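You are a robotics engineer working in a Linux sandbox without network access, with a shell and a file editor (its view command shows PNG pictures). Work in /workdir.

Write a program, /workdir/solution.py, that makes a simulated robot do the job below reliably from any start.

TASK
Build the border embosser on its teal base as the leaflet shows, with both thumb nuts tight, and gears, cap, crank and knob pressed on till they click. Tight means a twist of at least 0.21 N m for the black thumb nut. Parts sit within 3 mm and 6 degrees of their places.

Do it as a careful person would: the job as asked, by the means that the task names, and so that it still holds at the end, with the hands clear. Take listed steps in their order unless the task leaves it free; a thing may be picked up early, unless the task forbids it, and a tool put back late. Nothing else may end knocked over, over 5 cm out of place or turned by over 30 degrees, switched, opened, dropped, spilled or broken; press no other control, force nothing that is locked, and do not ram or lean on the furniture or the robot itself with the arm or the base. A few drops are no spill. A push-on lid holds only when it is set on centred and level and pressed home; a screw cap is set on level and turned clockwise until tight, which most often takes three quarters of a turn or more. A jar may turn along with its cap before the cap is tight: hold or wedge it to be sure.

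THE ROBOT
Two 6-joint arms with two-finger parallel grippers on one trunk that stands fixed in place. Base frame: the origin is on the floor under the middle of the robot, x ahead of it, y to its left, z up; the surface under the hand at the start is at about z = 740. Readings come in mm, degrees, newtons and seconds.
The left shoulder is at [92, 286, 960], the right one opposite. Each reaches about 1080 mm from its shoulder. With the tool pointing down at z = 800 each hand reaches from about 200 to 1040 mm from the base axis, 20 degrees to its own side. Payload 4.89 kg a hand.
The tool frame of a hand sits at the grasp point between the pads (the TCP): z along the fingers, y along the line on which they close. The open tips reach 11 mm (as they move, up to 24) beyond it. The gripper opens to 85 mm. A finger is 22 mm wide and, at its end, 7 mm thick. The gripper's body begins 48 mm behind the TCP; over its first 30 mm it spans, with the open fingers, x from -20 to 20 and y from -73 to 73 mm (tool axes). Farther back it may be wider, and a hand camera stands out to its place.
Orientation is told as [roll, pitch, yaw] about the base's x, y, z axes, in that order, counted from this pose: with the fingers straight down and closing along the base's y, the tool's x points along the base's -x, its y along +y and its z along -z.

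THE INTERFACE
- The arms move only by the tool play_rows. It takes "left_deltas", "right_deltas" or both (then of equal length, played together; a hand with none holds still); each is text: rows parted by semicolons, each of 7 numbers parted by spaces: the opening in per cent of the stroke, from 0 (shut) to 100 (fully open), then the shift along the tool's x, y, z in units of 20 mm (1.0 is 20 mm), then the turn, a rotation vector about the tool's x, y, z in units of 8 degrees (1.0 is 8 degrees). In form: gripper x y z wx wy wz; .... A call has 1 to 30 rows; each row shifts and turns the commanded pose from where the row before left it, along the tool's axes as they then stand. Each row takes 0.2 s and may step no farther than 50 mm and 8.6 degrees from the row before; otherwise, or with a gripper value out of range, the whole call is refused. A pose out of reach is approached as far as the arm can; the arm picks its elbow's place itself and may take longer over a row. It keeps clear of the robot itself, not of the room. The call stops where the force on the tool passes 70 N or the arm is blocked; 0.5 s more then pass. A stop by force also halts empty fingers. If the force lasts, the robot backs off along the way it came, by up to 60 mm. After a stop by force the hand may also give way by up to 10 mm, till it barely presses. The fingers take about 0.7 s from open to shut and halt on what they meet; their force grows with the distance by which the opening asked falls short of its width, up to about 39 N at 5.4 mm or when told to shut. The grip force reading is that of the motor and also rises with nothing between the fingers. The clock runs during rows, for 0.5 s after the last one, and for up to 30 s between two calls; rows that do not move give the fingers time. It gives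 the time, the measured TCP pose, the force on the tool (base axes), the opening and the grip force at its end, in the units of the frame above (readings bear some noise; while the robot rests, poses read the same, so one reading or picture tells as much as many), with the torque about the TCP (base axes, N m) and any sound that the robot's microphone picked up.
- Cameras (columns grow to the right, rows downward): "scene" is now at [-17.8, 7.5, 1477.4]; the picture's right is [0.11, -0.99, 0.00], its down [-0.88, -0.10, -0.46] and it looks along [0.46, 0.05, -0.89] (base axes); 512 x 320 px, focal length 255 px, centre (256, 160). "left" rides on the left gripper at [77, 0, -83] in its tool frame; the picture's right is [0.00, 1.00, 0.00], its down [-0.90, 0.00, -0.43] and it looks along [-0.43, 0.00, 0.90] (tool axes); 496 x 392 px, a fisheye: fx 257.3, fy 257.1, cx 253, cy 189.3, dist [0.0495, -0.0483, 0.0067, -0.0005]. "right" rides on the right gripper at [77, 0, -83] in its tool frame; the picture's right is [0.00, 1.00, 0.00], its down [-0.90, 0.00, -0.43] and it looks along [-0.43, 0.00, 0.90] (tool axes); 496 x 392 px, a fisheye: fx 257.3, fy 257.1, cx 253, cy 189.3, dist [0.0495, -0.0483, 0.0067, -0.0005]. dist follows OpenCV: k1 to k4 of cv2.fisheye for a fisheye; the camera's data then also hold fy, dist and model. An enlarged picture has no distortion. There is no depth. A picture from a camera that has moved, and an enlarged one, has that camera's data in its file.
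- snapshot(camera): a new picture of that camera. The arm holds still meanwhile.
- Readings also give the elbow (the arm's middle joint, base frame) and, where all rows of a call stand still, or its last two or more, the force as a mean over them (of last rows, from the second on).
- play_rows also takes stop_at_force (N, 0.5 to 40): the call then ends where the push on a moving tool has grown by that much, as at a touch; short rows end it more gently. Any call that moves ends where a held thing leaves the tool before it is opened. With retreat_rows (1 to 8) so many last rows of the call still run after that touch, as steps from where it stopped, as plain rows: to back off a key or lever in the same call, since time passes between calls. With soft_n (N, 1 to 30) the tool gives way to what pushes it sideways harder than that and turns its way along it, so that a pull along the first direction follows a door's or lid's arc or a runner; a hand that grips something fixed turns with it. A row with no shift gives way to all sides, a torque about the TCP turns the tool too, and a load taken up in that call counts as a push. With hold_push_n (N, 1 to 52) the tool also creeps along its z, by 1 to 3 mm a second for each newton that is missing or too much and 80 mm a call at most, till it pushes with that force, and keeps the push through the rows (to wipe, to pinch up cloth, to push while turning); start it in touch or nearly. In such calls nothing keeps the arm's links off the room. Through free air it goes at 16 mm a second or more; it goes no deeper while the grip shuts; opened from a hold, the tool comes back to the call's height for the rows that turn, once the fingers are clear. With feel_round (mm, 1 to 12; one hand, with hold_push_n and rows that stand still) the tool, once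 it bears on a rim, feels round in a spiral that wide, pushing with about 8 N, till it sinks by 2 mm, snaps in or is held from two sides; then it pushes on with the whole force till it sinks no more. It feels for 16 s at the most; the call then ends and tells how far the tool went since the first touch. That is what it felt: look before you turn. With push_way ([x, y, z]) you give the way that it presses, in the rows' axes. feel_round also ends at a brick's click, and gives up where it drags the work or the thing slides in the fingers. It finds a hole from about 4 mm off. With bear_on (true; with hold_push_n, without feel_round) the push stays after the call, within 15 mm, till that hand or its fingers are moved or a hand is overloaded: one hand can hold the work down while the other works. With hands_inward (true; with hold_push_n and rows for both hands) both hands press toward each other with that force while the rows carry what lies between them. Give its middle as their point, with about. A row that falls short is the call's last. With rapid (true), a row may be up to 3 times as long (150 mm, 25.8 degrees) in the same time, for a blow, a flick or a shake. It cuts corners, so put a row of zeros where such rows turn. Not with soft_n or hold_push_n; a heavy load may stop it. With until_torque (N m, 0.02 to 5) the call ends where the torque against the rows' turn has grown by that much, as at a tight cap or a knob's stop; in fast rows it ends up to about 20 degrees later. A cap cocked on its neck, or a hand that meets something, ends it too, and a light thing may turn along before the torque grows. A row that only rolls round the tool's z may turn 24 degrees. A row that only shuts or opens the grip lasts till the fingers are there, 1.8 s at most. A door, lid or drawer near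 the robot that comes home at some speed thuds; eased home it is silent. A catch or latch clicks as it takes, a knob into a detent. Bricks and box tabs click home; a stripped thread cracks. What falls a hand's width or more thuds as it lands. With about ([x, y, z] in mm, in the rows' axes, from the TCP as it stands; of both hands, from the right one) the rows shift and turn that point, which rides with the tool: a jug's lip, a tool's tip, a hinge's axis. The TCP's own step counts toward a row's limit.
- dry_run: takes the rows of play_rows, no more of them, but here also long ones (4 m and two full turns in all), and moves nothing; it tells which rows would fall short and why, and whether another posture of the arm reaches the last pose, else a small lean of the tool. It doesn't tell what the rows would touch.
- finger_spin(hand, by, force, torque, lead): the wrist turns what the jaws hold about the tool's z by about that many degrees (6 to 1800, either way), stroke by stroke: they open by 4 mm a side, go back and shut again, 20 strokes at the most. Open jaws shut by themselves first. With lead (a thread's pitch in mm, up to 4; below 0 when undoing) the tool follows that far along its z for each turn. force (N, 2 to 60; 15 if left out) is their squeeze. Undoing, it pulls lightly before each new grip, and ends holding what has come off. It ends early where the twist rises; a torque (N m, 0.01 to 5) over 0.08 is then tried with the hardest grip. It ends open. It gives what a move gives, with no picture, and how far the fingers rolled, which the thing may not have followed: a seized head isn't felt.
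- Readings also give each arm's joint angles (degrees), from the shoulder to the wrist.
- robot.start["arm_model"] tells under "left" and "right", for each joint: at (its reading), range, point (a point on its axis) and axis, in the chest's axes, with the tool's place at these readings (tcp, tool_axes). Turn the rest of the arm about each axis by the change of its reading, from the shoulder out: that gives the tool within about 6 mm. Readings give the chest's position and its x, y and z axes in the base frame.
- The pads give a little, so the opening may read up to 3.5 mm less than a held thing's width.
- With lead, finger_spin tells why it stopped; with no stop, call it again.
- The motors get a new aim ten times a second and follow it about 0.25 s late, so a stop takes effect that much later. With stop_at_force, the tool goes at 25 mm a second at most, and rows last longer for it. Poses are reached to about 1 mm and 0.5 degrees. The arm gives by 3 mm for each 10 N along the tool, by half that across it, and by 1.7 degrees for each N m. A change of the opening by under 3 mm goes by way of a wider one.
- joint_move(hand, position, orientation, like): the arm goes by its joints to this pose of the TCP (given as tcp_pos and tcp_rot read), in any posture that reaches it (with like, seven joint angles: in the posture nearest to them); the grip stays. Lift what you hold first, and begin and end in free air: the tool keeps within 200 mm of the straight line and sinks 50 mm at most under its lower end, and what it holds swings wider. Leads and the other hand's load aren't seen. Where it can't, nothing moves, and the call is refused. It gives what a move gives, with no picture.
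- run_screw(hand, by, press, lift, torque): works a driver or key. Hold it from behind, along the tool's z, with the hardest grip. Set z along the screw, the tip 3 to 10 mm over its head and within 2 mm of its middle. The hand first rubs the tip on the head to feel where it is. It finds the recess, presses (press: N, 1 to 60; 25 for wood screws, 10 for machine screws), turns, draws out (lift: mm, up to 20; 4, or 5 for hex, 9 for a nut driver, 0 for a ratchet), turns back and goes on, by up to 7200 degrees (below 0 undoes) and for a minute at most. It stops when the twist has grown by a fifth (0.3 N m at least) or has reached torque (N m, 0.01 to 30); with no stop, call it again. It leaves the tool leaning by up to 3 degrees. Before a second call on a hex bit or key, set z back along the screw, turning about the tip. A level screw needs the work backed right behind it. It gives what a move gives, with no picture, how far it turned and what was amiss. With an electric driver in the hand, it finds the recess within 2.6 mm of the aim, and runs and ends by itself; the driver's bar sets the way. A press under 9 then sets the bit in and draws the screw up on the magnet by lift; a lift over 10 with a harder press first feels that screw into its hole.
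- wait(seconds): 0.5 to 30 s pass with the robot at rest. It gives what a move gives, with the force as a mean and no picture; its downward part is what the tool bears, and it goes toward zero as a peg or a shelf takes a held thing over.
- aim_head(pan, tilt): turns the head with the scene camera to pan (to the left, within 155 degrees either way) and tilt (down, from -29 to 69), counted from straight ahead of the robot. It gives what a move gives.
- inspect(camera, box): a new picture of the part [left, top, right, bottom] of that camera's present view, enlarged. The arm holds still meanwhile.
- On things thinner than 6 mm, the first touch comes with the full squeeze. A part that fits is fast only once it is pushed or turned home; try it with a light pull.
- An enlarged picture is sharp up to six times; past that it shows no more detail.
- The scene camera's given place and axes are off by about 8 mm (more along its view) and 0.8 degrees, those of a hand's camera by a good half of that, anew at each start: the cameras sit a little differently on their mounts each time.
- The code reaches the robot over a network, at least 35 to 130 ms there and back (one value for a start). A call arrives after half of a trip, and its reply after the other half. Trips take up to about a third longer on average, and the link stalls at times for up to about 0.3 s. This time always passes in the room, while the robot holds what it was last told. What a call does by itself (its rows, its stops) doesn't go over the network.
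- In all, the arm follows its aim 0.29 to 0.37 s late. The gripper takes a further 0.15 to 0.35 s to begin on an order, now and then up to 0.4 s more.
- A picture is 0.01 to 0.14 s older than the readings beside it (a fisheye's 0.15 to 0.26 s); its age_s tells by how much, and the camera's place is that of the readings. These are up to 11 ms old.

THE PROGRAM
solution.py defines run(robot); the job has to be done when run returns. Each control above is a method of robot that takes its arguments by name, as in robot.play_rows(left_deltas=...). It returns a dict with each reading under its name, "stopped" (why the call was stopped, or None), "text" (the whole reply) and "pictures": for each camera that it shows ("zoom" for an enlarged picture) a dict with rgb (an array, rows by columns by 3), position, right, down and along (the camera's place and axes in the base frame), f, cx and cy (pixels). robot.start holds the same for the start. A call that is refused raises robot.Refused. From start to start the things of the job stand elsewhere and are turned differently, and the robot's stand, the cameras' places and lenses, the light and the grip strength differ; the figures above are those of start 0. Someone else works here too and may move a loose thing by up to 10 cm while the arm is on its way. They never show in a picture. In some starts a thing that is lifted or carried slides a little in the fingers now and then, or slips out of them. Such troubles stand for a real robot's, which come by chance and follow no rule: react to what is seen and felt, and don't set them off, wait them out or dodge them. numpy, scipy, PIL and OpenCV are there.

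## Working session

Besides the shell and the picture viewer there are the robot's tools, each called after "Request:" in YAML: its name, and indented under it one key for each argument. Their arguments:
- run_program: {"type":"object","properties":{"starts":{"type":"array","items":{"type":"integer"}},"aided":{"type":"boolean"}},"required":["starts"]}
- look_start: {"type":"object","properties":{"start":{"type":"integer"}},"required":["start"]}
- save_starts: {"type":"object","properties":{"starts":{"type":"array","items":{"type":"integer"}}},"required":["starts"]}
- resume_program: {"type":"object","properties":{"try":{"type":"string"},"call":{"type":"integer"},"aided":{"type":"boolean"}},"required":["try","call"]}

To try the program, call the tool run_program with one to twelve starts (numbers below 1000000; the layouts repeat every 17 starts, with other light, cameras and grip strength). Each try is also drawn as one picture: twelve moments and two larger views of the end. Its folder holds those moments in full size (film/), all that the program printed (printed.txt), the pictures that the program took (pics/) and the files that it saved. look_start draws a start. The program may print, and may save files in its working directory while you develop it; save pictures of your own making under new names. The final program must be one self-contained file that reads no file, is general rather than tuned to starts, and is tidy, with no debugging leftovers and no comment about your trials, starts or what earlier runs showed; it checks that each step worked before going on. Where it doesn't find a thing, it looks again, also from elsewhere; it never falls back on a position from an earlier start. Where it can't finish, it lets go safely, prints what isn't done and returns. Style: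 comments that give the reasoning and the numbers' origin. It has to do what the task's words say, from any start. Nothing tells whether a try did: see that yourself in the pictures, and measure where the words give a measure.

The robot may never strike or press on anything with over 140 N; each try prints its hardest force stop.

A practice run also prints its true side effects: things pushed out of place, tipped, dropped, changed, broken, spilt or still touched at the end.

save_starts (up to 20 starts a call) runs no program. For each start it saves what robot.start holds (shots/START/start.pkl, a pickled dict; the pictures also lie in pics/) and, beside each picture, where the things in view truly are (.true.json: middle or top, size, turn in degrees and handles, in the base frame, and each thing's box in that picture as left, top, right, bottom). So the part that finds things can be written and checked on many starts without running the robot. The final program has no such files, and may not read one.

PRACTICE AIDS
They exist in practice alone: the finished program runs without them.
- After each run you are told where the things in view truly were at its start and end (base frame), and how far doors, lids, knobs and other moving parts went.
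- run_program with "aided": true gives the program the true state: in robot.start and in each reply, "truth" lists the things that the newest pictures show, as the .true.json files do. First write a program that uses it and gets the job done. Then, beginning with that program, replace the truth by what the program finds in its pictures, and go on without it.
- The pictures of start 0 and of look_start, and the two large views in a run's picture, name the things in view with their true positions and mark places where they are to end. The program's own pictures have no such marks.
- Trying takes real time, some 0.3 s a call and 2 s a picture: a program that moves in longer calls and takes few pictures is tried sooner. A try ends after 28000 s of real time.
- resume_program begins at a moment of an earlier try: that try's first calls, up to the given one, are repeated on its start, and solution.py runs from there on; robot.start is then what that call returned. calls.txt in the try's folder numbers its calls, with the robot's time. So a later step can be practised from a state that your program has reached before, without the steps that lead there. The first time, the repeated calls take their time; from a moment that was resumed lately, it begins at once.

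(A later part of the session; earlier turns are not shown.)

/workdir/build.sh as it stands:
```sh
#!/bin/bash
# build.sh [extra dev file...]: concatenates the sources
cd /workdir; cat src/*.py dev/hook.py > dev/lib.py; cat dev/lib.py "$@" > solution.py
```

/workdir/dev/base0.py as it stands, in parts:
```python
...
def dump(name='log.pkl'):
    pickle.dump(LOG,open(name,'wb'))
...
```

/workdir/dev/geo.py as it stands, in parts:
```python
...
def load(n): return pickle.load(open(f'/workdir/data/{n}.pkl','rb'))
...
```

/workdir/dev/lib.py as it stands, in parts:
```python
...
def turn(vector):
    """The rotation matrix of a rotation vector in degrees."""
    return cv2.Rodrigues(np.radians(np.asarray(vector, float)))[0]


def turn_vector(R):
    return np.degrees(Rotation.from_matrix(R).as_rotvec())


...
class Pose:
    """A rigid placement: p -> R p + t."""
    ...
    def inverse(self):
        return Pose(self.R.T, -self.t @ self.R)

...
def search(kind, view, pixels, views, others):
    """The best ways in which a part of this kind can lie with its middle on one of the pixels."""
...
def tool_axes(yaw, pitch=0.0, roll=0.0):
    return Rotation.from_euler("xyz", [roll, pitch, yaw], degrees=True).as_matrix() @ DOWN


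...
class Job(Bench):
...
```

```bash
cd /workdir && cat src/70_bench.py
```

```text
# ---------------------------------------------------------------------------------------------
# Keeping track of the parts
# ---------------------------------------------------------------------------------------------

# Patches of 265 mm that cover the board and the table round it, and then the rest of the table.
NEAR_PATCHES = [(-135, 110), (65, 110), (65, 330), (-135, 330)]
FAR_PATCHES = [(-135, 540), (65, 540), (270, 540), (270, 330)]


class Bench:
    """The two arms and what is known of the parts."""

    def __init__(self, robot):
        self.robot = robot
        self.arms = left, right = Arm(robot, "left"), Arm(robot, "right")
        left.other, right.other = right, left
        self.loose = []
        self.built = {}

    def bodies(self, *without):
        return FIXTURES + [p for p in self.loose + list(self.built.values()) if p not in without]

    def arms_for(self, spot):
        return sorted(self.arms, key=lambda arm: -arm.sign * spot[1])

    def use(self, arm):
        park(arm.other, self.bodies())

    def update(self, views, leading, doubted=None):
        """Brings the list of loose parts into line with new pictures."""
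        known, guesses = [], []
        for part in self.loose:
            others = self.bodies(part)
            if part is doubted or any(share_in_sight(v, part, others[1:]) > 0.7 for v in leading):
                refit = fit_loose(part, views, others)
                (known if convincing(refit, 0.7) and part is not doubted else guesses).append(refit)
            else:
                known.append(part)
        kinds = [kind for kind in KINDS if any(s.kind is kind and s not in self.built for s in SEATS)]
        found = find_parts(kinds, leading, views, known + list(self.built.values()), guesses)
        self.loose = known + found
        keep("update", views, None, self, leading, doubted)

    def patch_views(self, arm, patches, yaw=0):
        bodies = self.bodies() + [UNKNOWN_PARTS]
        park(arm.other, bodies)
        return [view_pair(arm, np.array([x, arm.sign * y, 15.0]), 265, 420, yaw, bodies)
                for x, y in patches]

    def take_in(self, pairs):
        self.update([view for pair in pairs for view in pair], [pair[0] for pair in pairs if pair])

    def get_bearings(self):
        locate_kit(self.robot, self.arms)
        pairs = []
        for arm in self.arms:
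            park(arm.other, FIXTURES + [UNKNOWN_PARTS])
            calibrate(arm)
            pairs += self.patch_views(arm, NEAR_PATCHES)
        # The bridge has its own rests on the board; the pictures tell whether it is there.
        self.loose = [Part(BRIDGE, Pose(t=(BRIDGE_START_X, 0, 19)))]
        self.take_in(pairs)
        note("survey", sorted(Counter(p.kind.name for p in self.loose).items()))

    def look_at(self, spot, size, distance, bodies, doubted=None, first=None, yaw=0):
        for arm in [first, first.other] if first else self.arms_for(spot):
            self.use(arm)
            views = view_pair(arm, spot, size, distance, yaw, bodies)
            if views:
                self.update(views, views[:1], doubted)
                return

    def look_round(self, spot):
        """Looks for what was moved from here or fell here."""
        note("look round", spot)
        spot = np.array([np.clip(spot[0], -160, 75), spot[1], 15.0])
        self.look_at(spot, 300, 430, self.bodies() + [UNKNOWN_PARTS])

    def examine(self, part, arm=None, yaw=0):
        """Looks at a part closely. Gives it as it is then seen, or None if it is not there."""
        self.look_at(part.centre, 2 * part.shape.reach + 80, 260, self.bodies(), part, arm, yaw)
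        near = [p for p in self.loose if np.linalg.norm(p.centre - part.centre) < 30]
        same = [p for p in near if p.kind is part.kind]
        note("examined", part.kind.name, part.centre, round(part.pose.tilt), [(p.kind.name, p.centre - part.centre, round(p.pose.tilt), round(float(p.sharp), 2), round(float(p.coloured), 2)) for p in near])
        if not same:
            self.look_round(part.centre)
        return min(same, key=lambda p: np.linalg.norm(p.centre - part.centre), default=None)

    def searches(self):
        """Ever wider searches; yields after each."""
        yield
        needed = Counter(seat.kind for seat in SEATS if seat not in self.built)
        there = Counter(part.kind for part in self.loose)
        for part in sorted(self.loose, key=lambda part: part.sharp):
            if part in self.loose and (there[part.kind] > needed[part.kind] or part.sharp < 0.6):
                self.examine(part)
                yield
        for patches, yaw in ((NEAR_PATCHES, 50), (FAR_PATCHES, 0), (NEAR_PATCHES, -50)):
            for arm in self.arms:
                self.take_in(self.patch_views(arm, patches, yaw))
                yield

    def find(self, kind):
        for _ in self.searches():
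            parts = [part for part in self.loose if part.kind is kind]
            if parts:
                return parts
        raise NotFound(f"no {kind.name} is to be seen")

    # -----------------------------------------------------------------------------------------
    # Handling
    # -----------------------------------------------------------------------------------------

    def plan_aside(self, parts, rests):
        """The best plan to lay one of the parts on a free spot, as nearly upright as can be."""
        for rest in rests:
            plans = [plan_move(arm, part, grasps(part.kind), rest_poses(
                part.kind, rest, free_spots(arm, part.centre, self.bodies(part))), self.bodies(part))
                     for part in parts for arm in self.arms]
            if any(plans):
                return min(filter(None, plans), key=lambda plan: plan.cost)
        return None

    def plan_for(self, seat, parts, choosy=False):
        """The best plan to take one of the parts straight to the seat, else to a better place.
        An awkward straight plan gives way to an easy detour: to any if choosy, else only to one
        that stands the part up."""
        plans = [plan_move(arm, part, seat.grasps, seat.ends, self.bodies(part), seat.entry + 6)
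                 for part in parts for arm in self.arms]
        if not any(plans):
            return self.plan_aside(parts, seat.kind.rests)
        plan = min(filter(None, plans), key=lambda plan: plan.cost - 2 * plan.part.sharp)
        plan.direct = True
        rests = [R for R in seat.kind.rests if choosy or R[2, 2] > plan.part.pose.axis[2] + 0.2]
        detour = plan.cost > 5.5 and self.plan_aside(parts, rests)
        return detour if detour and detour.cost + 2 < plan.cost else plan

    def take(self, plan):
        """Grips the part and lifts it a little."""
        arm, grasp, part = plan.arm, plan.grasp, plan.part
        self.use(arm)
        travel(arm, backed(plan.start @ grasp.tool, HOVER), self.bodies(),
               opening=min(grasp.width + 2 * plan.play, STROKE))
        # A last look, from where the errors of the camera's mount matter least.
        view = arm.look(part.centre, 2 * part.shape.reach + 40)
        seen = fit(part, [view], self.bodies(part)[1:], springs((0.8, 0.8, 0.2), (0.5, 0.5, 2)), (1.8, 1.2, 0.8, 0.6))
        note("  hover", seen.centre - part.centre, seen.sharp)
        keep("hover", [view], seen)
        if seen.sharp < 0.5 * part.sharp:
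            raise Trouble(f"the {part.kind.name} is no longer where it was")
        tool = seen.pose @ part.pose.inverse() @ plan.start @ grasp.tool
        for back, step in ((7, 5), (0, 1.5)):
            if arm.line(backed(tool, back), step=step, stop_at_force=4) and tool.local(arm.pose.t)[2] < -2:
                self.withdraw(arm)
                raise Trouble(f"the fingers met something on the way to the {part.kind.name}")
        arm.set_fingers(0)
        note("  gripped", grasp.width, arm.width, float(arm.reading("gripper_force")), tool.local(arm.pose.t), arm.force)
        if not width_fits(arm, grasp):
            arm.set_fingers(min(max(grasp.width, arm.width) + 2 * plan.play, STROKE))
            self.withdraw(arm)
            raise Trouble(f"the fingers missed the {part.kind.name}")
        # The pads centre the part across; along them it stays where it lay.
        arm.load = Part(part.kind, grasp.tool.inverse().shifted(-tool.local(arm.pose.t) * (1, 0, 1)))
        arm.grasp = grasp
        self.loose.remove(part)
        arm.line(arm.pose.shifted(25 * Z), step=10, rest=3)
        self.check_load(arm)

    def check_load(self, arm, pushed=False):
        """Looks how the part sits in the fingers. Gives whether it has slid."""
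        if not width_fits(arm, arm.grasp):
            raise Trouble(f"the {arm.load.kind.name} has left the grip")
        tool, load = arm.pose, arm.load
        view = arm.look(tool(load.centre) - 6 * Z, min(2 * load.shape.reach + 45, 135))
        part = find_in_hand(view, tool, tip_depth(arm.width), load, self.bodies()[1:], pushed)
        # The camera tells the slide and the swivel; across, the pads know better.
        swivel = (turn_vector(part.pose.R @ (tool @ load.pose).R.T) @ tool.R)[1]
        shift = (tool.local(part.centre) - load.centre) * (1, 0, 1)
        slid = part.sharp > 0.4 and (np.linalg.norm(shift) > 2 or abs(swivel) > 6)
        note("  in hand", "SLID" if slid else "", tool.local(part.centre) - load.centre, swivel, part.sharp, part.coloured, arm.width)
        keep("hand", [view], Part(load.kind, tool @ load.pose), self)
        if part.sharp > 0.4:
            load.pose = load.pose.turned(swivel * Y, load.centre).shifted(shift)
        return slid

    def withdraw(self, arm):
        arm.line(backed(arm.pose, 20), step=10)
        arm.line(backed(arm.pose, HOVER - 20), rest=3)

    def let_go(self, arm, play=RELEASE_PLAY):
        arm.set_fingers(min(max(arm.width, arm.grasp.width) + 2 * play, STROKE))
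        arm.load = None

    def put_aside(self, arm):
        """Lays the part in the hand on a free spot, as nearly upright as the grasp allows."""
        kind, bodies = arm.load.kind, self.bodies()
        spots = free_spots(arm, arm.pose.t, bodies)
        for _ in range(3):
            end = best_rest(arm, kind, held(arm), spots, bodies)
            if end is None:
                # No rest suits: lay it down as it hangs.
                end = resting(kind, (arm.pose @ arm.load.pose).R, spots[0], spots[0][2] + 2).pose
            note("  aside", end.t, end.tilt)
            travel(arm, (end @ held(arm).tool).shifted(30 * Z), bodies)
            if not self.check_load(arm):
                break
        tool = end @ held(arm).tool
        if not arm.line(tool.shifted(3 * Z), step=4, stop_at_force=4):
            arm.line(tool.shifted(-5 * Z), step=0.7, stop_at_force=2.5)
        note("  set down", arm.pose.t - tool.t)
        part = Part(kind, arm.pose @ arm.load.pose)
        part.sharp = 1.0
        self.loose.append(part)
        self.let_go(arm, 7)
        self.withdraw(arm)

    def make_room(self, part):
        """Takes away the nearest loose neighbour that can be taken."""
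        def gap(other):
            return clearance(part.pose(part.shape.skin)[None], 0, [other], 80)[0]

        for other in sorted((p for p in self.loose if p is not part and gap(p) < 80), key=gap):
            if self.plan_aside([other], other.kind.rests):
                other = self.examine(other)
                plan = other and self.plan_aside([other], other.kind.rests)
                if plan:
                    self.take(plan)
                    self.put_aside(plan.arm)
                return
        raise Trouble(f"the fingers have no room round the {part.kind.name}")

    def fetch(self, seat):
        """Takes a part in a grasp that suits the seat, and gives the arm that holds it. A part
        that lies on its side or its head is first stood up, a quarter turn at a time."""
        choosy = True
        for _ in range(8):
            parts = self.find(seat.kind)
            plan = self.plan_for(seat, parts, choosy)
            if plan:
                part = self.examine(plan.part, plan.arm, tool_yaw(plan.start @ plan.grasp.tool))
            else:
                part = self.examine(parts[0])
            if not part:
                continue
            plan = self.plan_for(seat, [part], choosy)
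            if not plan:
                self.make_room(part)
                continue
            note("plan", plan.arm.side, plan.direct, plan.grasp.width, plan.grasp.slant, plan.grasp.tool.t[2] - tip_depth(plan.grasp.width), plan.play, plan.cost)
            self.take(plan)
            if plan.direct:
                return plan.arm
            self.put_aside(plan.arm)
            choosy = False
        raise Trouble(f"no {seat.kind.name} could be stood up")


def width_fits(arm, grasp):
    """The pads give, so the opening reads up to 3.5 mm less than the part's width."""
    return -3.7 < arm.width - grasp.width < 2


def held(arm):
    """The grasp as the part now sits in the fingers."""
    return Grasp(arm.load.pose.inverse(), arm.grasp.grip)
```

```bash
cd /workdir && cat src/80_job.py; cat dev/r1.py dev/r3.py dev/hook.py; ls runs/016_start4/pics
```

```text
# ---------------------------------------------------------------------------------------------
# Putting the parts in their places
# ---------------------------------------------------------------------------------------------

THREAD_PITCH = 1.25  # M8
THREAD_START = 7.0  # a nut slips over its post's tip till it is this far above the bridge
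# Tight is 0.21 N m. The wrist's reading is good to about 0.04, so the nuts get a good deal more.
NUT_TWIST = 0.3


class Job(Bench):
    def built_of(self, kind):
        return next(part for part in self.built.values() if part.kind is kind)

    def sight(self, arm, seat, hover):
        """How far off its place each rod stands. A roller leans in its bush till the second bush
        holds it, and the crank turns with its roller."""
        kinds = [kind for _, kind in seat.gates if kind]
        offsets = {None: np.zeros(3)}
        if not kinds:
            return offsets
        # From here the camera looks past the load, nearly straight down on the rods.
        asides = [hover.shifted(hover.R @ (-50, side * 45, 0) + 10 * Z) for side in (1, -1)]
        for goal in sorted(asides, key=lambda pose: np.linalg.norm(pose.t - arm.pose.t)):
            if find_path(arm, goal, arm.width, self.bodies()) is not None:
                travel(arm, goal, self.bodies())
                break
        for kind in kinds:
            rod = self.built_of(kind)
            tip = np.array([PIN_X if kind is CRANK else 0, 0, rod.shape.height])
            true = next(s.pose for s in SEATS if s.kind is kind)
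            view = arm.look(true(tip) - 15 * Z, 100)
            others = self.bodies(rod)[1:] + [Part(arm.load.kind, arm.pose @ arm.load.pose)]
            if kind is CRANK:
                turns, stiffness = [a * Z for a in range(-24, 25, 3)], springs((0.5, 0.5, 0.5), (0.4, 0.4, 10))
            else:
                turns = [(a, b, 0) for a in (-1.5, 0, 1.5) for b in (-1.5, 0, 1.5)]
                stiffness = springs((0.3, 0.3, 0.3), (2, 2, 1))
            seen = best_of([fit(Part(kind, true.turned(by, true(8 * Z))), [view], others, stiffness,
                                (1.8, 1.2, 0.8, 0.6), true, 8 * Z) for by in turns])
            offsets[kind] = (seen.pose(tip) - true(tip)) * (1, 1, 0) * (seen.sharp > 0.4)
            note("  sighted", kind.name, offsets[kind], seen.sharp)
            keep("sight", [view], seen, self)
        return offsets

    def choose_end(self, arm, seat):
        """The part's pose in the seat that suits the hand best, as the part now sits in it."""
        grasp, face = held(arm), face_of(arm.grasp.grip)
        end, cost = best_end(arm, grasp, seat.ends, self.bodies(), seat.entry + 6)
        hold, meant = (extent(g.contact(face)) for g in (grasp, arm.grasp))
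        if not np.isfinite(cost) or hold < min(0.4 * meant, 9) or grasp.slant > seat.slant + 8:
            raise Trouble(f"the {seat.kind.name} has slid too far in the fingers")
        return end.shifted(-1.5 * Z)

    def hover(self, arm, seat):
        """Holds the part above its seat. Gives the tool's pose in the seat, and the offsets."""
        def above(end):
            return (end @ held(arm).tool).shifted((seat.entry + 22) * Z)

        end = self.choose_end(arm, seat)
        offsets = self.sight(arm, seat, above(end))
        for _ in range(3):
            travel(arm, above(end).shifted(offsets[seat.gates[0][1]]), self.bodies())
            if not self.check_load(arm):
                break
            end = self.choose_end(arm, seat)
        return end @ held(arm).tool, offsets

    def push(self, arm, force, path=(), **options):
        return arm.play(path, rest=0 if path else 3, hold_push_n=force,
                        push_way=[float(v) for v in -arm.pose.R[2]], **options)

    def wiggle(self, arm, tool, seat, angle):
        """Turns the part about its axis while pushing, till it sinks: teeth find their gaps."""
        top = arm.pose.t[2]
        for way in (1, 1, -1, -1, -1, 1):
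            axis = (arm.pose @ arm.load.pose).t
            self.push(arm, 4, [arm.pose.turned(way * angle * k / 4 * Z, axis) for k in range(1, 5)])
            note("  wiggled", arm.pose.t - tool.t)
            if arm.pose.t[2] < top - 2:
                return

    def lower(self, arm, seat, tool, offsets, attempt):
        """Lowers the part through its gates till it bears. Gives whether it passed them all."""
        def height():
            return arm.pose.t[2] - tool.t[2]

        def down_to(z, step, force):
            # Straight down from where the hand is aimed, giving way to what pushes it sideways.
            at = arm.aimed_at + 0.1 * arm.force * (1, 1, 0)
            stopped = arm.line(Pose(tool.R, (at[0], at[1], tool.t[2] + z)), step=step, stop_at_force=force)
            note("  down", z, arm.pose.t - tool.t, arm.force, stopped and stopped[:60])
            return stopped

        for gate, rod in seat.gates:
            goal = tool.shifted(offsets[rod] + min(gate + 3, height()) * Z)
            if arm.line(goal, step=3, stop_at_force=7) and height() > gate + 3.5:
                return False
            for _ in range(3):
                if np.linalg.norm((arm.pose.t - goal.t)[:2]) > 0.6:
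                    arm.aim = None
                    arm.line(goal, rest=1)
            note("  gate", gate, arm.pose.t - goal.t, arm.force)
            if down_to(gate - 4, 1, 5) and height() > gate - 2.5:
                # A loose rod only leans along with the feeling, so it is first sighted again.
                if rod and rod is not CRANK and attempt < 2:
                    return False
                stopped = self.push(arm, 8, feel_round=3)
                note("  felt", arm.pose.t - tool.t, stopped)
                if height() > gate - 2.5:
                    return False
        bottom = THREAD_START if seat.kind is NUT else 0
        for _ in range(3):
            if height() < bottom + 12 or not down_to(bottom + 9, 4, 8):
                down_to(bottom - 2.5, 1.2, 6)
            if height() < bottom + 2.5 or arm.clicked:
                break
            if seat.kind is YELLOW_GEAR:
                self.wiggle(arm, tool, seat, 8)
                tool = Pose(arm.pose.R, tool.t)
        return True

    def seated(self, arm, seat):
        """Whether the part in the hand is seen to be down in its seat."""
        self.check_load(arm, pushed=True)
        pose = arm.pose @ arm.load.pose
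        off = pose.t - seat.pose.t - (THREAD_START if seat.kind is NUT else 0) * Z
        note("  seated?", off, pose.tilt)
        return (np.linalg.norm(off[:2]) < (12 if seat.kind is KNOB else 3.5) and abs(off[2]) < 3.5
                and min(pose.tilt, 180 - pose.tilt) < 8)

    def insert(self, arm, seat):
        for attempt in range(4):
            tool, offsets = self.hover(arm, seat)
            arm.clicked = False
            self.lower(arm, seat, tool, offsets, attempt)
            if arm.clicked and seat.top or self.seated(arm, seat):
                return
            self.lift_out(arm, seat)
        raise Trouble(f"the {seat.name} does not go in")

    def lift_out(self, arm, seat):
        rise = seat.pose.t[2] + seat.entry + 22 - (arm.pose @ arm.load.pose).t[2]
        arm.line(arm.pose.shifted(rise * Z), step=5, rest=3)

    def press(self, arm, seat):
        """Presses harder and harder, and gives whether the part has clicked. The pads hold about
        20 N by friction; if that is too little, the fingertips press on the part's top."""
        for force in (9, 13, 17):
            if not arm.clicked:
                self.push(arm, force)
                note("  pressed", force, arm.clicked)
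        if arm.clicked:
            return True
        width, height = seat.top
        place = (arm.pose @ arm.load.pose).t
        self.let_go(arm)
        tool = Pose(tool_axes(tool_yaw(arm.pose)), place + (height - 0.5 + tip_depth(width)) * Z)
        arm.line(tool.shifted(7 * Z), step=6)
        arm.set_fingers(width)
        arm.line(tool.shifted(-4 * Z), step=1, stop_at_force=5)
        for force in (15, 25, 35):
            if not arm.clicked:
                self.push(arm, force)
                note("  pressed on top", force, arm.clicked)
        return arm.clicked

    def spin(self, arm, by, **options):
        reply = arm.call("finger_spin", hand=arm.side, by=by, lead=np.sign(by) * THREAD_PITCH, **options)
        arm.opening = arm.width
        note("  spun", arm.pose.t, extra(reply))
        return reply["text"]

    def tighten(self, arm):
        """Runs the nut down, and gives whether it is tight on the bridge: that takes six turns
        from the thread's start, while a cocked nut jams at once."""
        self.push(arm, 4)
        arm.load, top = None, arm.pose.t[2]
        for by in (1800, 720, 720):
            if "rose to the torque" in self.spin(arm, by, torque=NUT_TWIST):
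                return top - arm.pose.t[2] > THREAD_START / 2
        return False

    def straighten_crank(self, arm, seat):
        """With the knob in the hand, turns the crank back to where the leaflet shows it."""
        off = (arm.pose @ arm.load.pose).t - seat.pose.t
        note("  crank off", off)
        if abs(off[0]) > 1:
            arm.line(arm.pose.shifted(-off * (1, 1, 0)), step=1, rest=1, stop_at_force=8)

    def see_in_seat(self, arm, seat):
        """Whether the part is seen in its seat; if not at once, then from two more sides."""
        size = 2 * seat.kind.shape.reach + 40
        part = Part(seat.kind, seat.pose)
        views = [arm.look(part.centre, size)]
        for last in (False, True):
            seen = best_of([fit(Part(seat.kind, seat.pose.shifted(z * Z)), views, self.bodies()[1:],
                                springs((0.5, 0.5, 3), (1.5, 1.5, 5))) for z in (0, 3, 6, 9)])
            off = seen.pose.t - seat.pose.t
            note("  in seat", off, seen.pose.tilt, seen.sharp)
            keep("seat", views, seen, self)
            if seen.sharp > 0.55 and np.linalg.norm(off) < 2.2 and seen.pose.tilt < 4:
                return True
            if not last:
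                views += view_pair(arm, part.centre, size, 240, tool_yaw(arm.pose), self.bodies() + [part])
        return False

    def take_back(self, arm, seat, tool, load):
        """Grips a part again where it was let go, and lifts it out."""
        travel(arm, backed(tool, HOVER), self.bodies() + [Part(seat.kind, tool @ load.pose)],
               opening=arm.grasp.width + 2 * RELEASE_PLAY)
        arm.line(tool, step=3, stop_at_force=4)
        for _ in range(2 if seat.kind is NUT else 0):
            if not width_fits(arm, arm.grasp):
                self.spin(arm, -1400)
        arm.set_fingers(0)
        arm.load = load
        self.lift_out(arm, seat)
        self.check_load(arm, pushed=True)

    def build(self, seat):
        arm = self.fetch(seat)
        for _ in range(3):
            self.insert(arm, seat)
            tool, load = arm.pose, arm.load
            # A click, or a nut's twist after its full way down, proves more than a picture.
            sure = self.tighten(arm) if seat.kind is NUT else seat.top and self.press(arm, seat)
            if sure and seat.kind is KNOB and arm.load:
                self.straighten_crank(arm, seat)
            if arm.load:
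                self.let_go(arm)
            self.withdraw(arm)
            seen = self.see_in_seat(arm, seat)
            if sure or seen and seat.kind is not NUT and not seat.top:
                self.built[seat] = Part(seat.kind, seat.pose)
                return
            self.take_back(arm, seat, tool, load)
        raise Trouble(f"the {seat.name} does not stay in")

    def free_hands(self):
        """Lays down what a hand still holds. Gives the places where the hands were at work."""
        spots = []
        for arm in self.arms:
            if np.linalg.norm(arm.pose.t - arm.home.t) < 20:
                continue
            spots.append(arm.pose.t)
            if arm.load and width_fits(arm, arm.grasp):
                self.put_aside(arm)
            else:
                arm.load = None
                if gaps_along(arm, [arm.pose], STROKE, self.bodies())[0] < 25:
                    arm.set_fingers(min(arm.width + 2 * RELEASE_PLAY, STROKE))
                    self.withdraw(arm)
        return spots

    def work(self):
        self.get_bearings()
        for seat in SEATS:
            save_state(self, SEATS.index(seat))
            for attempt in range(7):
                try:
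                    if attempt:
                        for spot in self.free_hands():
                            self.look_round(spot)
                    self.build(seat)
                    break
                except NotFound:
                    raise
                except Trouble as trouble:
                    print(f"{seat.name}: {trouble}")
            else:
                raise Trouble(f"the {seat.name} could not be put in")
        save_state(self, 18)

    def leave(self):
        self.free_hands()
        for arm in self.arms:
            park(arm, self.bodies())


def run(robot):
    job = Job(robot)
    for step in (job.work, job.leave):
        try:
            step()
        except Trouble as trouble:
            print(f"Stopped: {trouble}.")
    missing = [seat.name for seat in SEATS if seat not in job.built]
    print(f"Not done: {', '.join(missing)}." if missing else "The embosser is built.")


import traceback
_run = run
def run(robot):
    try:
        _run(Counted(robot))
    except Exception:
        print(traceback.format_exc())
    print(' ' * 2500)

def run(robot):
    b = Job(robot); arm = b.arms[0]
    def dry(poses):
        rows, at = [], arm.pose
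        for pose in poses:
            step = at.inverse() @ pose; rows.append([50, *step.t / 20, *turn_vector(step.R) / 8]); at = pose
        return robot.dry_run(left_deltas="; ".join(" ".join(f"{v:.4f}" for v in row) for row in rows))
    t0 = time.time()
    r = dry([Pose(DOWN, (300, 141, 900)), Pose(DOWN, (193, 141, 840)), Pose(DOWN, (193, 141, 770)), Pose(DOWN, (150, 141, 770))])
    print(time.time() - t0, {k: v for k, v in r.items() if k not in ('pictures', 'text') and not k.startswith(('left_', 'right_'))}, r['text'])
    r = dry([Pose(DOWN, (300, 141, 900))]); print(r['text'])
    robot.aim_head(pan=0, tilt=69); robot.snapshot(camera='scene')
    arm.line(Pose(tool_axes(180 - 20, 0), (420, 60, 1000)), rest=3); robot.snapshot(camera='left')
    arm.line(Pose(tool_axes(90, 0), (420, 60, 900)), rest=3)
    arm.line(Pose(tool_axes(0, 25), (420, 60, 860)), rest=3); robot.snapshot(camera='left')
import pickle, time
np.set_printoptions(suppress=True, precision=2, linewidth=220)
T0 = time.time()
def note(*a):
    print('%5.0f' % (time.time() - T0), 'k%d' % KEPT[0], *[np.round(x, 2) if isinstance(x, (float, np.floating)) else x for x in a], flush=True)
def pack(v):
    return dict(rgb=cv2.imencode('.png', v.rgb)[1], pic={k: x for k, x in v.picture.items() if k != 'rgb'}, R=v.pose.R, t=v.pose.t, gain=v.gain, side=v.side,
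                raw=(v.raw.R, v.raw.t), tool=(v.blockers[0].pose.R, v.blockers[0].pose.t), width=getattr(v, 'width', 85.0))
def unpack(d):
    pic = dict(d['pic'], rgb=cv2.imdecode(d['rgb'], 1))
    v = View(pic, Pose(d['R'], d['t']), d.get('gain', 1.0), finger_bodies(Pose(*d['tool']), d['width'])); v.picture = pic; v.side = d['side']; v.raw = Pose(*d['raw']); v.width = d['width']
    return v
KEPT = [0]
def PL(L): return [(KINDS.index(p.kind), p.pose.R, p.pose.t, p.sharp, p.coloured, p.score) for p in L]
def LP(L):
    out = []
    for i, R, t, *r in L:
        out.append(Part(KINDS[i], Pose(R, t)))
        if r: out[-1].sharp, out[-1].coloured, out[-1].score = r
    return out
def keep(tag, views, part=None, b=None, leading=(), doubted=None):
    KEPT[0] += 1
    pickle.dump((tag, [pack(v) for v in views], part and PL([part])[0], b and dict(loose=PL(b.loose), built=PL(b.built.values()), leading=[views.index(v) for v in leading], doubted=doubted and PL([doubted]))), open(f'k{KEPT[0]:03d}_{tag}.pkl', 'wb'))
class Counted:
    def __init__(s, robot, n=0): s.r, s.n, s.start, s.Refused = robot, n, robot.start, robot.Refused
    def __getattr__(s, k):
        f = getattr(s.r, k)
        def g(**a):
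            s.n += 1; return f(**a)
        return g
def save_state(b, k):
    pickle.dump(dict(k=k, n=b.robot.n, start={x: b.robot.start[x] for x in ('arm_model', 'chest position')}, loose=PL(b.loose), built=PL(b.built.values()),
        arms=[(a.kit.R, a.kit.t, a.lean, a.mount, a.bias, a.gain, a.opening) for a in b.arms]), open(f'state{k}.pkl', 'wb'))
    note('=== step', k, SEATS[k].name if k < len(SEATS) else 'end', 'after call', b.robot.n)
def load_state(robot, path):
    S = pickle.load(open(path, 'rb')); r = Counted(robot, S['n']); r.start = dict(robot.start, **S['start']); b = Job(r)
    b.loose, b.built = LP(S['loose']), dict(zip(SEATS, LP(S['built'])))
    for a, s in zip(b.arms, S["arms"]): R, t, a.lean, a.mount, a.bias, a.gain, a.opening = s; a.kit = Pose(R, t)
    return b, S['k']
def extra(reply):
    return ' | '.join(l for l in reply['text'].split('\n') if not l.startswith(('left_', 'right_', 'clock', 'chest', 'head pan')))
000_left.json
000_left.png
000_right.json
000_right.png
000_scene.json
000_scene.png
004_scene.json
004_scene.png
006_left.json
006_left.png
010_left.json
010_left.png
```

```bash
cd /workdir && python -c "
from PIL import Image
ims=[Image.open('runs/016_start4/pics/'+n) for n in ('004_scene.png','006_left.png','010_left.png')]
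W=sum(i.width for i in ims); o=Image.new('RGB',(W,392))
x=0
for i in ims: o.paste(i,(x,0)); x+=i.width
o.save('tmp/s.png')"; cat runs/016_start4/printed.txt | head -30; cat runs/016_start4/pics/006_left.json
```

```text
0.27169203758239746 {'stopped': None, 'left hand would fall short': "row 4 (row 4: the arm would meet the robot's body; short by 26.0 mm and 0.0 degrees; no clear posture reaches the last pose from here)"} left hand would fall short: row 4 (row 4: the arm would meet the robot's body; short by 26.0 mm and 0.0 degrees; no clear posture reaches the last pose from here)
every row is in reach
{"position": [498.0, 29.1, 1086.1], "right": [-0.5368, -0.8436, 0.0048], "down": [-0.7595, 0.4858, 0.4327], "along": [-0.3674, 0.2287, -0.9015], "f": 257.3, "cx": 253.0, "cy": 189.3, "fy": 257.1, "dist": [0.0495, -0.0483, 0.0067, -0.0005], "model": "fisheye", "age_s": 0.167}
```

View /workdir/tmp/s.png

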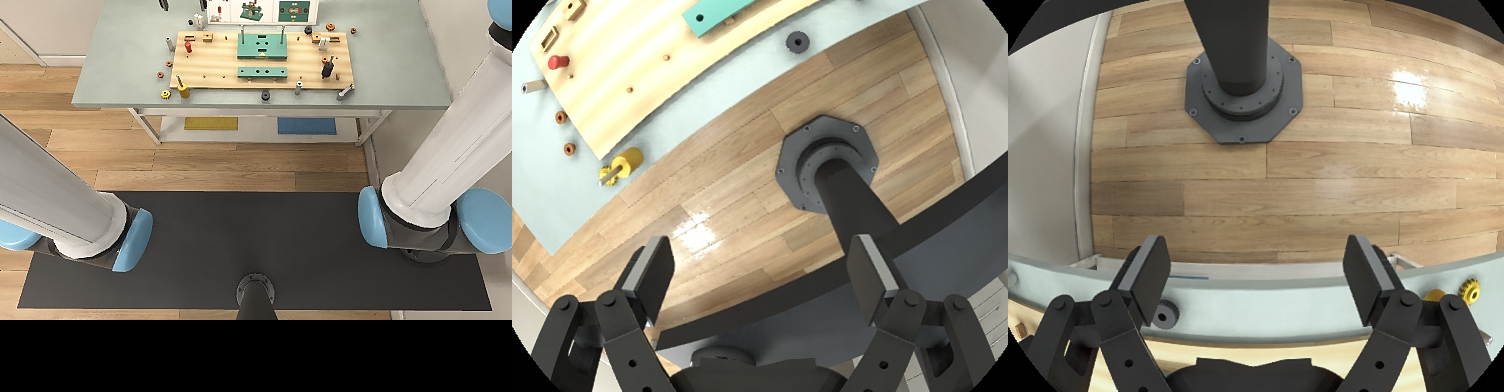

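```bash
cd /workdir && export OMP_NUM_THREADS=1 && cat runs/016_start4/pics/004_scene.json; echo; python - <<'E'
import json, numpy as np, pickle
c=json.load(open('runs/016_start4/pics/004_scene.json'))
def ray(u,v): return np.array(c['along'])+np.array(c['right'])*(u-c['cx'])/c['f']+np.array(c['down'])*(v-c['cy'])/c['f']
for z in (797,860,900):
  for u,v in ((18,308),(490,308),(200,191),(340,191),(255,291)):
    r=ray(u,v); p=np.array(c['position']); print(z,(u,v),np.round(p+r*(z-p[2])/r[2]))
S=pickle.load(open('shots/4/start.pkl','rb')) if __import__('os').path.exists('shots/4/start.pkl') else None
print(S and S['arm_model']['left'], S and S['chest position'])
E
ls shots | head -50; cat runs/016_start4/calls.txt | head -20
```

```text
{"position": [-26.4, -0.0, 1470.4], "right": [-0.0001, -1.0, 0.0], "down": [-0.9326, 0.0001, -0.3609], "along": [0.3609, 0.0, -0.9326], "f": 256.5, "cx": 256.0, "cy": 160.0, "age_s": 0.087}
797 (18, 308) [-131.  548.  797.]
797 (490, 308) [-131. -538.  797.]
797 (200, 191) [145. 151. 797.]
797 (340, 191) [ 145. -226.  797.]
797 (255, 291) [-96.   2. 797.]
860 (18, 308) [-121.  496.  860.]
860 (490, 308) [-121. -488.  860.]
860 (200, 191) [129. 137. 860.]
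860 (340, 191) [ 129. -205.  860.]
860 (255, 291) [-89.   2. 860.]
900 (18, 308) [-115.  464.  900.]
900 (490, 308) [-115. -456.  900.]
900 (200, 191) [119. 128. 900.]
900 (340, 191) [ 119. -191.  900.]
900 (255, 291) [-85.   2. 900.]
{'at': [11.37, 9.39, 0.0, 95.78, 105.17, 90.0, 11.39], 'range': [[-170.0, 170.0], [-95.0, 112.0], [0.0, 0.0], [2.0, 164.0], [-66.0, 273.0], [-170.0, 170.0], [-175.0, 175.0]], 'point': [[60.0, 420.0, 0.0], [32.8, 284.7, 0.0], [32.8, 284.7, 0.0], [126.6, 399.5, 419.3], [497.5, 324.9, 316.7], [472.5, 200.4, 316.7], [570.5, 180.6, 216.7]], 'axis': [[0.0, 0.0, -1.0], [0.1972, 0.9804, 0.0], [0.0, 0.0, 0.0], [0.1972, 0.9804, 0.0], [-0.1972, -0.9804, 0.0], [0.9804, -0.1972, 0.0], [0.0, 0.0001, 1.0]], 'slides': [False, False, False, False, False, False, False], 'tcp': [570.5, 180.6, 74.7], 'tool_axes': [[-1.0, -0.0004, 0.0], [-0.0004, 1.0, -0.0001], [0.0, -0.0001, -1.0]]} [-0.2, 0.1, 960.2]
0
1
10
11
12
13
14
15
16
2
3
4
5
6
7
8
9
1 0.0 s dry_run
2 0.1 s dry_run
3 1.4 s aim_head
4 1.5 s snapshot
5 6.0 s play_rows
6 6.0 s snapshot
7 8.8 s play_rows
8 12.9 s play_rows
9 12.9 s snapshot
```

```bash
cd /workdir && cat > dev/r3.py <<'E'

def run(robot):
    b = Job(robot); arm = b.arms[0]
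    out = []
    def dry(arm, poses, g):
        rows, at = [], arm.pose
        for pose in poses:
            step = at.inverse() @ pose; rows.append([g, *step.t / 20, *turn_vector(step.R) / 8]); at = pose
        return robot.dry_run(**{arm.side + '_deltas': "; ".join(" ".join(f"{v:.4f}" for v in row) for row in rows)})['text']
    for arm, y in ((b.arms[0], 141), (b.arms[1], -30), (b.arms[0], 350)):
      for z in ((750, 770, 800, 840, 900, 1000) if y == 141 else (755, 840)):
        for yaw in (0, -45, -90, -135, -170, 45):
            for lean, g in (((0, 0, 0), 35), ((0, 0, 0), 100), ((0, 25, 0), 35), ((0, -20, 0), 35), ((30, 0, 0), 35), ((-30, 0, 0), 35)):
                R = turn(lean) @ tool_axes(yaw * arm.sign)
                P = [Pose(tool_axes(yaw * arm.sign), (480, y, 950)), Pose(R, (400, y, z)), Pose(R, (100, y, z))]
                t = dry(arm, P, g)
                out.append((arm.side, y, z, yaw, lean, g, R, t))
    pickle.dump((out, {x: robot.start[x] for x in ('arm_model', 'chest position')}), open('probe.pkl', 'wb'))
    for o in out[:8]: print(o[:6], o[-1])
    print(' ' * 2500)
E
./build.sh dev/r3.py
```

```text
(no output)
```

Request:
run_program:
  starts: [4]

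```text
start 4: the program ran to its end; ended at 22 s after 360 calls; force stops 0; side effects: none; picture: runs/017_start4/film.png
truly, at the start (base frame, mm): bronze bush middle [643.0, 314.0, 747.0], turned 129.0 degrees; bronze bush middle [811.0, -371.0, 747.0], turned -18.0 degrees; bronze bush middle [594.0, 338.0, 747.0], turned 61.0 degrees; bronze bush middle [657.0, -243.0, 758.0], turned 38.0 degrees; brass pattern roller middle [509.0, 241.0, 795.0], turned 113.0 degrees; black pressure roller middle [592.0, -240.0, 802.0], turned -30.0 degrees; white strip guide middle [836.0, 219.0, 764.0], turned 61.0 degrees; spacer tube middle [719.0, 316.0, 766.0], turned 151.0 degrees; white strip guide middle [716.0, -242.0, 775.0], turned 88.0 degrees; spacer tube middle [529.0, -141.0, 766.0], turned 0.0 degrees; teal bridge plate middle [597.0, -20.0, 764.0], turned -90.0 degrees; black thumb nut middle [507.0, -31.0, 749.0], turned 8.0 degrees; black thumb nut middle [797.0, -194.0, 760.0], turned -88.0 degrees; orange gear middle [836.0, -286.0, 748.0], turned 28.0 degrees; yellow gear middle [515.0, 310.0, 748.0], turned -147.0 degrees; black spindle cap middle [853.0, 259.0, 746.0], turned -29.0 degrees
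truly, at the end (base frame, mm): bronze bush middle [643.0, 314.0, 747.0], turned 129.0 degrees; bronze bush middle [811.0, -371.0, 747.0], turned -18.0 degrees; bronze bush middle [594.0, 338.0, 747.0], turned 61.0 degrees; bronze bush middle [657.0, -243.0, 758.0], turned 38.0 degrees; brass pattern roller middle [509.0, 241.0, 795.0], turned 113.0 degrees; black pressure roller middle [592.0, -240.0, 802.0], turned -30.0 degrees; white strip guide middle [836.0, 219.0, 764.0], turned 61.0 degrees; spacer tube middle [719.0, 316.0, 766.0], turned 151.0 degrees; white strip guide middle [716.0, -242.0, 775.0], turned 88.0 degrees; spacer tube middle [529.0, -141.0, 766.0], turned 0.0 degrees; teal bridge plate middle [597.0, -20.0, 764.0], turned -90.0 degrees; black thumb nut middle [507.0, -31.0, 749.0], turned 8.0 degrees; black thumb nut middle [797.0, -194.0, 760.0], turned -88.0 degrees; orange gear middle [836.0, -286.0, 748.0], turned 28.0 degrees; yellow gear middle [515.0, 310.0, 748.0], turned -147.0 degrees; black spindle cap middle [853.0, 259.0, 746.0], turned -29.0 degrees
```

```bash
cd /workdir && export OMP_NUM_THREADS=1 && head -8 runs/017_start4/printed.txt | cut -c1-300; python - <<'E'
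import pickle,re,numpy as np
out,S=pickle.load(open('runs/017_start4/probe.pkl','rb'))
from collections import defaultdict
T=defaultdict(dict)
for side,y,z,yaw,lean,g,R,t in out:
    m=re.search(r'row (\d): ([^;]*); short by ([\d.]+) mm and ([\d.]+)',t)
    s='ok' if not m else ('r%s %s %3.0f'%(m[1],'B' if 'body' in m[2] else m[2][:10].replace(' ','_'),100+float(m[3])))
    T[(side,y,z,yaw)][(lean,g)]=s
for k,v in T.items(): print(k, ' | '.join('%-16s'%x for x in v.values()))
print({re.sub(r'[\d.]+','',t) for *_,t in out})
E
```

```text
('left', 141, 750, 0, (0, 0, 0), 35) left hand would fall short: row 3 (row 3: the arm would meet the robot's body; short by 81.0 mm and 0.0 degrees; no clear posture reaches the last pose from here)
('left', 141, 750, 0, (0, 0, 0), 100) left hand would fall short: row 3 (row 3: the arm would meet the robot's body; short by 81.0 mm and 0.0 degrees; no clear posture reaches the last pose from here)
('left', 141, 750, 0, (0, 25, 0), 35) left hand would fall short: row 3 (row 3: the arm would meet the robot's body; short by 78.0 mm and 0.0 degrees; no clear posture reaches the last pose from here)
('left', 141, 750, 0, (0, -20, 0), 35) left hand would fall short: row 3 (row 3: the arm would meet the robot's body; short by 173.0 mm and 0.0 degrees; no clear posture reaches the last pose from here)
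('left', 141, 750, 0, (30, 0, 0), 35) left hand would fall short: row 3 (row 3: the arm would meet the robot's body; short by 84.0 mm and 0.0 degrees; no clear posture reaches the last pose from here)
('left', 141, 750, 0, (-30, 0, 0), 35) left hand would fall short: row 3 (row 3: the arm would meet the robot's body; short by 196.0 mm and 0.0 degrees; no clear posture reaches the last pose from here)
('left', 141, 750, -45, (0, 0, 0), 35) left hand would fall short: row 3 (row 3: the arm would meet the robot's body; short by 126.0 mm and 0.0 degrees; no clear posture reaches the last pose from here)
('left', 141, 750, -45, (0, 0, 0), 100) left hand would fall short: row 3 (row 3: the arm would meet the robot's body; short by 126.0 mm and 0.0 degrees; no clear posture reaches the last pose from here)
('left', 141, 750, 0) r3 B 181         | r3 B 181         | r3 B 178         | r3 B 273         | r3 B 184         | r3 B 296        
('left', 141, 750, -45) r3 B 226         | r3 B 226         | r3 B 208         | r3 B 243         | r3 B 226         | r3 B 296        
('left', 141, 750, -90) r3 B 239         | r3 B 239         | r3 B 215         | r3 B 256         | r3 B 239         | r3 B 299        
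('left', 141, 750, -135) r3 B 225         | r3 B 225         | r3 B 207         | r3 B 243         | r3 B 214         | r3 B 298        
('left', 141, 750, -170) r3 B 190         | r3 B 190         | r3 B 188         | r3 B 209         | r3 B 185         | r3 B 298        
('left', 141, 750, 45) r3 B 226         | r3 B 226         | r3 B 208         | r3 B 243         | r3 B 234         | r3 B 296        
('left', 141, 770, 0) r3 B 176         | r3 B 176         | r3 B 179         | r3 B 189         | r3 B 182         | r3 B 295        
('left', 141, 770, -45) r3 B 209         | r3 B 209         | r3 B 208         | r3 B 237         | r3 B 224         | r3 B 295        
('left', 141, 770, -90) r3 B 222         | r3 B 222         | r3 B 216         | r3 B 253         | r3 B 239         | r3 B 297        
('left', 141, 770, -135) r3 B 211         | r3 B 211         | r3 B 207         | r3 B 239         | r3 B 209         | r3 B 295        
('left', 141, 770, -170) r3 B 186         | r3 B 186         | r3 B 186         | r3 B 202         | r3 B 185         | r3 B 296        
('left', 141, 770, 45) r3 B 209         | r3 B 209         | r3 B 208         | r3 B 237         | r3 B 208         | r3 B 295        
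('left', 141, 800, 0) r3 B 175         | r3 B 175         | r3 B 179         | r3 B 175         | r3 B 178         | r3 B 286        
('left', 141, 800, -45) r3 B 206         | r3 B 206         | r3 B 150         | r3 B 209         | r3 B 208         | r3 B 284        
('left', 141, 800, -90) r3 B 220         | r3 B 220         | r3 B 129         | r3 B 225         | r3 B 221         | r3 B 287        
('left', 141, 800, -135) r3 B 209         | r3 B 209         | r3 B 147         | r3 B 211         | r3 B 142         | r3 B 285        
('left', 141, 800, -170) r3 B 185         | r3 B 185         | r3 B 186         | r3 B 185         | r3 B 169         | r3 B 286        
('left', 141, 800, 45) r3 B 206         | r3 B 206         | r3 B 150         | r3 B 209         | r3 B 143         | r3 B 284        
('left', 141, 840, 0) ok               | ok               | ok               | ok               | ok               | r3 B 269        
('left', 141, 840, -45) ok               | ok               | ok               | ok               | ok               | r3 B 269        
('left', 141, 840, -90) ok               | ok               | ok               | ok               | ok               | r3 B 270        
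('left', 141, 840, -135) ok               | ok               | ok               | ok               | ok               | r3 B 269        
('left', 141, 840, -170) ok               | ok               | ok               | ok               | ok               | r3 B 270        
('left', 141, 840, 45) ok               | ok               | ok               | ok               | ok               | r3 B 269        
('left', 141, 900, 0) ok               | ok               | ok               | ok               | ok               | r3 B 203        
('left', 141, 900, -45) ok               | ok               | ok               | ok               | ok               | r3 B 200        
('left', 141, 900, -90) ok               | ok               | ok               | ok               | ok               | r3 B 199        
('left', 141, 900, -135) ok               | ok               | ok               | ok               | ok               | r3 B 199        
('left', 141, 900, -170) ok               | ok               | ok               | ok               | ok               | r3 B 203        
('left', 141, 900, 45) ok               | ok               | ok               | ok               | ok               | r3 B 200        
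('left', 141, 1000, 0) ok               | ok               | ok               | ok               | ok               | ok              
('left', 141, 1000, -45) ok               | ok               | ok               | ok               | ok               | ok              
('left', 141, 1000, -90) ok               | ok               | ok               | ok               | ok               | ok              
('left', 141, 1000, -135) ok               | ok               | ok               | ok               | ok               | ok              
('left', 141, 1000, -170) ok               | ok               | ok               | ok               | ok               | ok              
('left', 141, 1000, 45) ok               | ok               | ok               | ok               | ok               | ok              
('right', -30, 755, 0) r3 B 180         | r3 B 180         | r3 B 180         | r3 B 199         | r3 B 185         | r3 B 185        
('right', -30, 755, -45) r3 B 227         | r3 B 227         | r3 B 210         | r3 B 245         | r3 B 229         | r3 B 227        
('right', -30, 755, -90) r3 B 239         | r3 B 239         | r3 B 215         | r3 B 256         | r3 B 239         | r3 B 239        
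('right', -30, 755, -135) r3 B 226         | r3 B 226         | r3 B 207         | r3 B 242         | r3 B 226         | r3 B 212        
('right', -30, 755, -170) r3 B 190         | r3 B 190         | r3 B 188         | r3 B 208         | r3 B 190         | r3 B 184        
('right', -30, 755, 45) r3 B 227         | r3 B 227         | r3 B 210         | r3 B 245         | r3 B 227         | r3 B 229        
('right', -30, 840, 0) ok               | ok               | ok               | ok               | ok               | ok              
('right', -30, 840, -45) ok               | ok               | ok               | ok               | ok               | ok              
('right', -30, 840, -90) ok               | ok               | ok               | ok               | ok               | ok              
('right', -30, 840, -135) ok               | ok               | ok               | ok               | ok               | ok              
('right', -30, 840, -170) ok               | ok               | ok               | ok               | ok               | ok              
('right', -30, 840, 45) ok               | ok               | ok               | ok               | ok               | ok              
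('left', 350, 755, 0) r3 B 328         | r3 B 328         | r3 B 217         | r2 B 120         | r3 B 261         | r3 B 332        
('left', 350, 755, -45) r3 B 328         | r3 B 328         | r3 B 219         | r2 B 120         | r3 B 262         | r3 B 331        
('left', 350, 755, -90) r3 B 330         | r3 B 330         | r3 B 217         | r2 B 121         | r3 B 262         | r3 B 332        
('left', 350, 755, -135) r3 B 329         | r3 B 329         | r3 B 216         | r2 B 118         | r3 B 262         | r3 joint_6_at 351
('left', 350, 755, -170) r1 joint_6_at 104 | r1 joint_6_at 104 | r1 joint_6_at 104 | r1 joint_6_at 104 | r1 joint_6_at 104 | r1 joint_6_at 104
('left', 350, 755, 45) r3 B 328         | r3 B 328         | r3 B 219         | r2 B 120         | r3 B 262         | r3 B 331        
('left', 350, 840, 0) r3 B 284         | r3 B 284         | r3 B 211         | r3 B 394         | r3 B 213         | r3 B 304        
('left', 350, 840, -45) r3 B 285         | r3 B 285         | r3 B 204         | r3 B 393         | r3 B 212         | r3 B 295        
('left', 350, 840, -90) r3 B 284         | r3 B 284         | r3 B 206         | r3 B 393         | r3 B 211         | r3 B 291        
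('left', 350, 840, -135) r3 B 282         | r3 B 282         | r3 B 188         | r3 B 392         | r3 B 211         | r3 joint_6_at 350
('left', 350, 840, -170) r1 joint_6_at 104 | r1 joint_6_at 104 | r1 joint_6_at 104 | r1 joint_6_at 104 | r1 joint_6_at 104 | r1 joint_6_at 104
('left', 350, 840, 45) r3 B 285         | r3 B 285         | r3 B 209         | r3 B 393         | r3 B 212         | r3 B 311        
{'left hand would fall short: row ,  (row : joint  at its end ( is at the shoulder); short by  mm and  degrees; no clear posture reaches the last pose from here)', 'left hand would fall short: row  (row : joint  at its end ( is at the shoulder); short by  mm and  degrees; no clear posture reaches the last pose from here)', "right hand would fall short: row  (row : the arm would meet the robot's body; short by  mm and  degrees; no clear posture reaches the last pose from here)", "left hand would fall short: row  (row : the arm would meet the robot's body; short by  mm and  degrees; no clear posture reaches the last pose from here; it does with the tool turned by [, , ] degrees about the base axes)", 'left hand would fall short: row , ,  (row : joint  at its end ( is at the shoulder); short by  mm and  degrees; no clear posture reaches the last pose from here)', "left hand would fall short: row  (row : the arm would meet the robot's body; short by  mm and  degrees; no clear posture reaches the last pose from here)", "left hand would fall short: row ,  (row : the arm would meet the robot's body; short by  mm and  degrees; no clear posture reaches the last pose from here)", "left hand would fall short: row  (row : the arm would meet the robot's body; short by  mm and  degrees; no clear posture reaches the last pose from here; it does with the tool turned by [, , -] degrees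 about the base axes)", 'every row is in reach', "left hand would fall short: row  (row : the arm would meet the robot's body; short by  mm and  degrees; no clear posture reaches the last pose from here; it does with the tool turned by [, -, ] degrees about the base axes)"}
```

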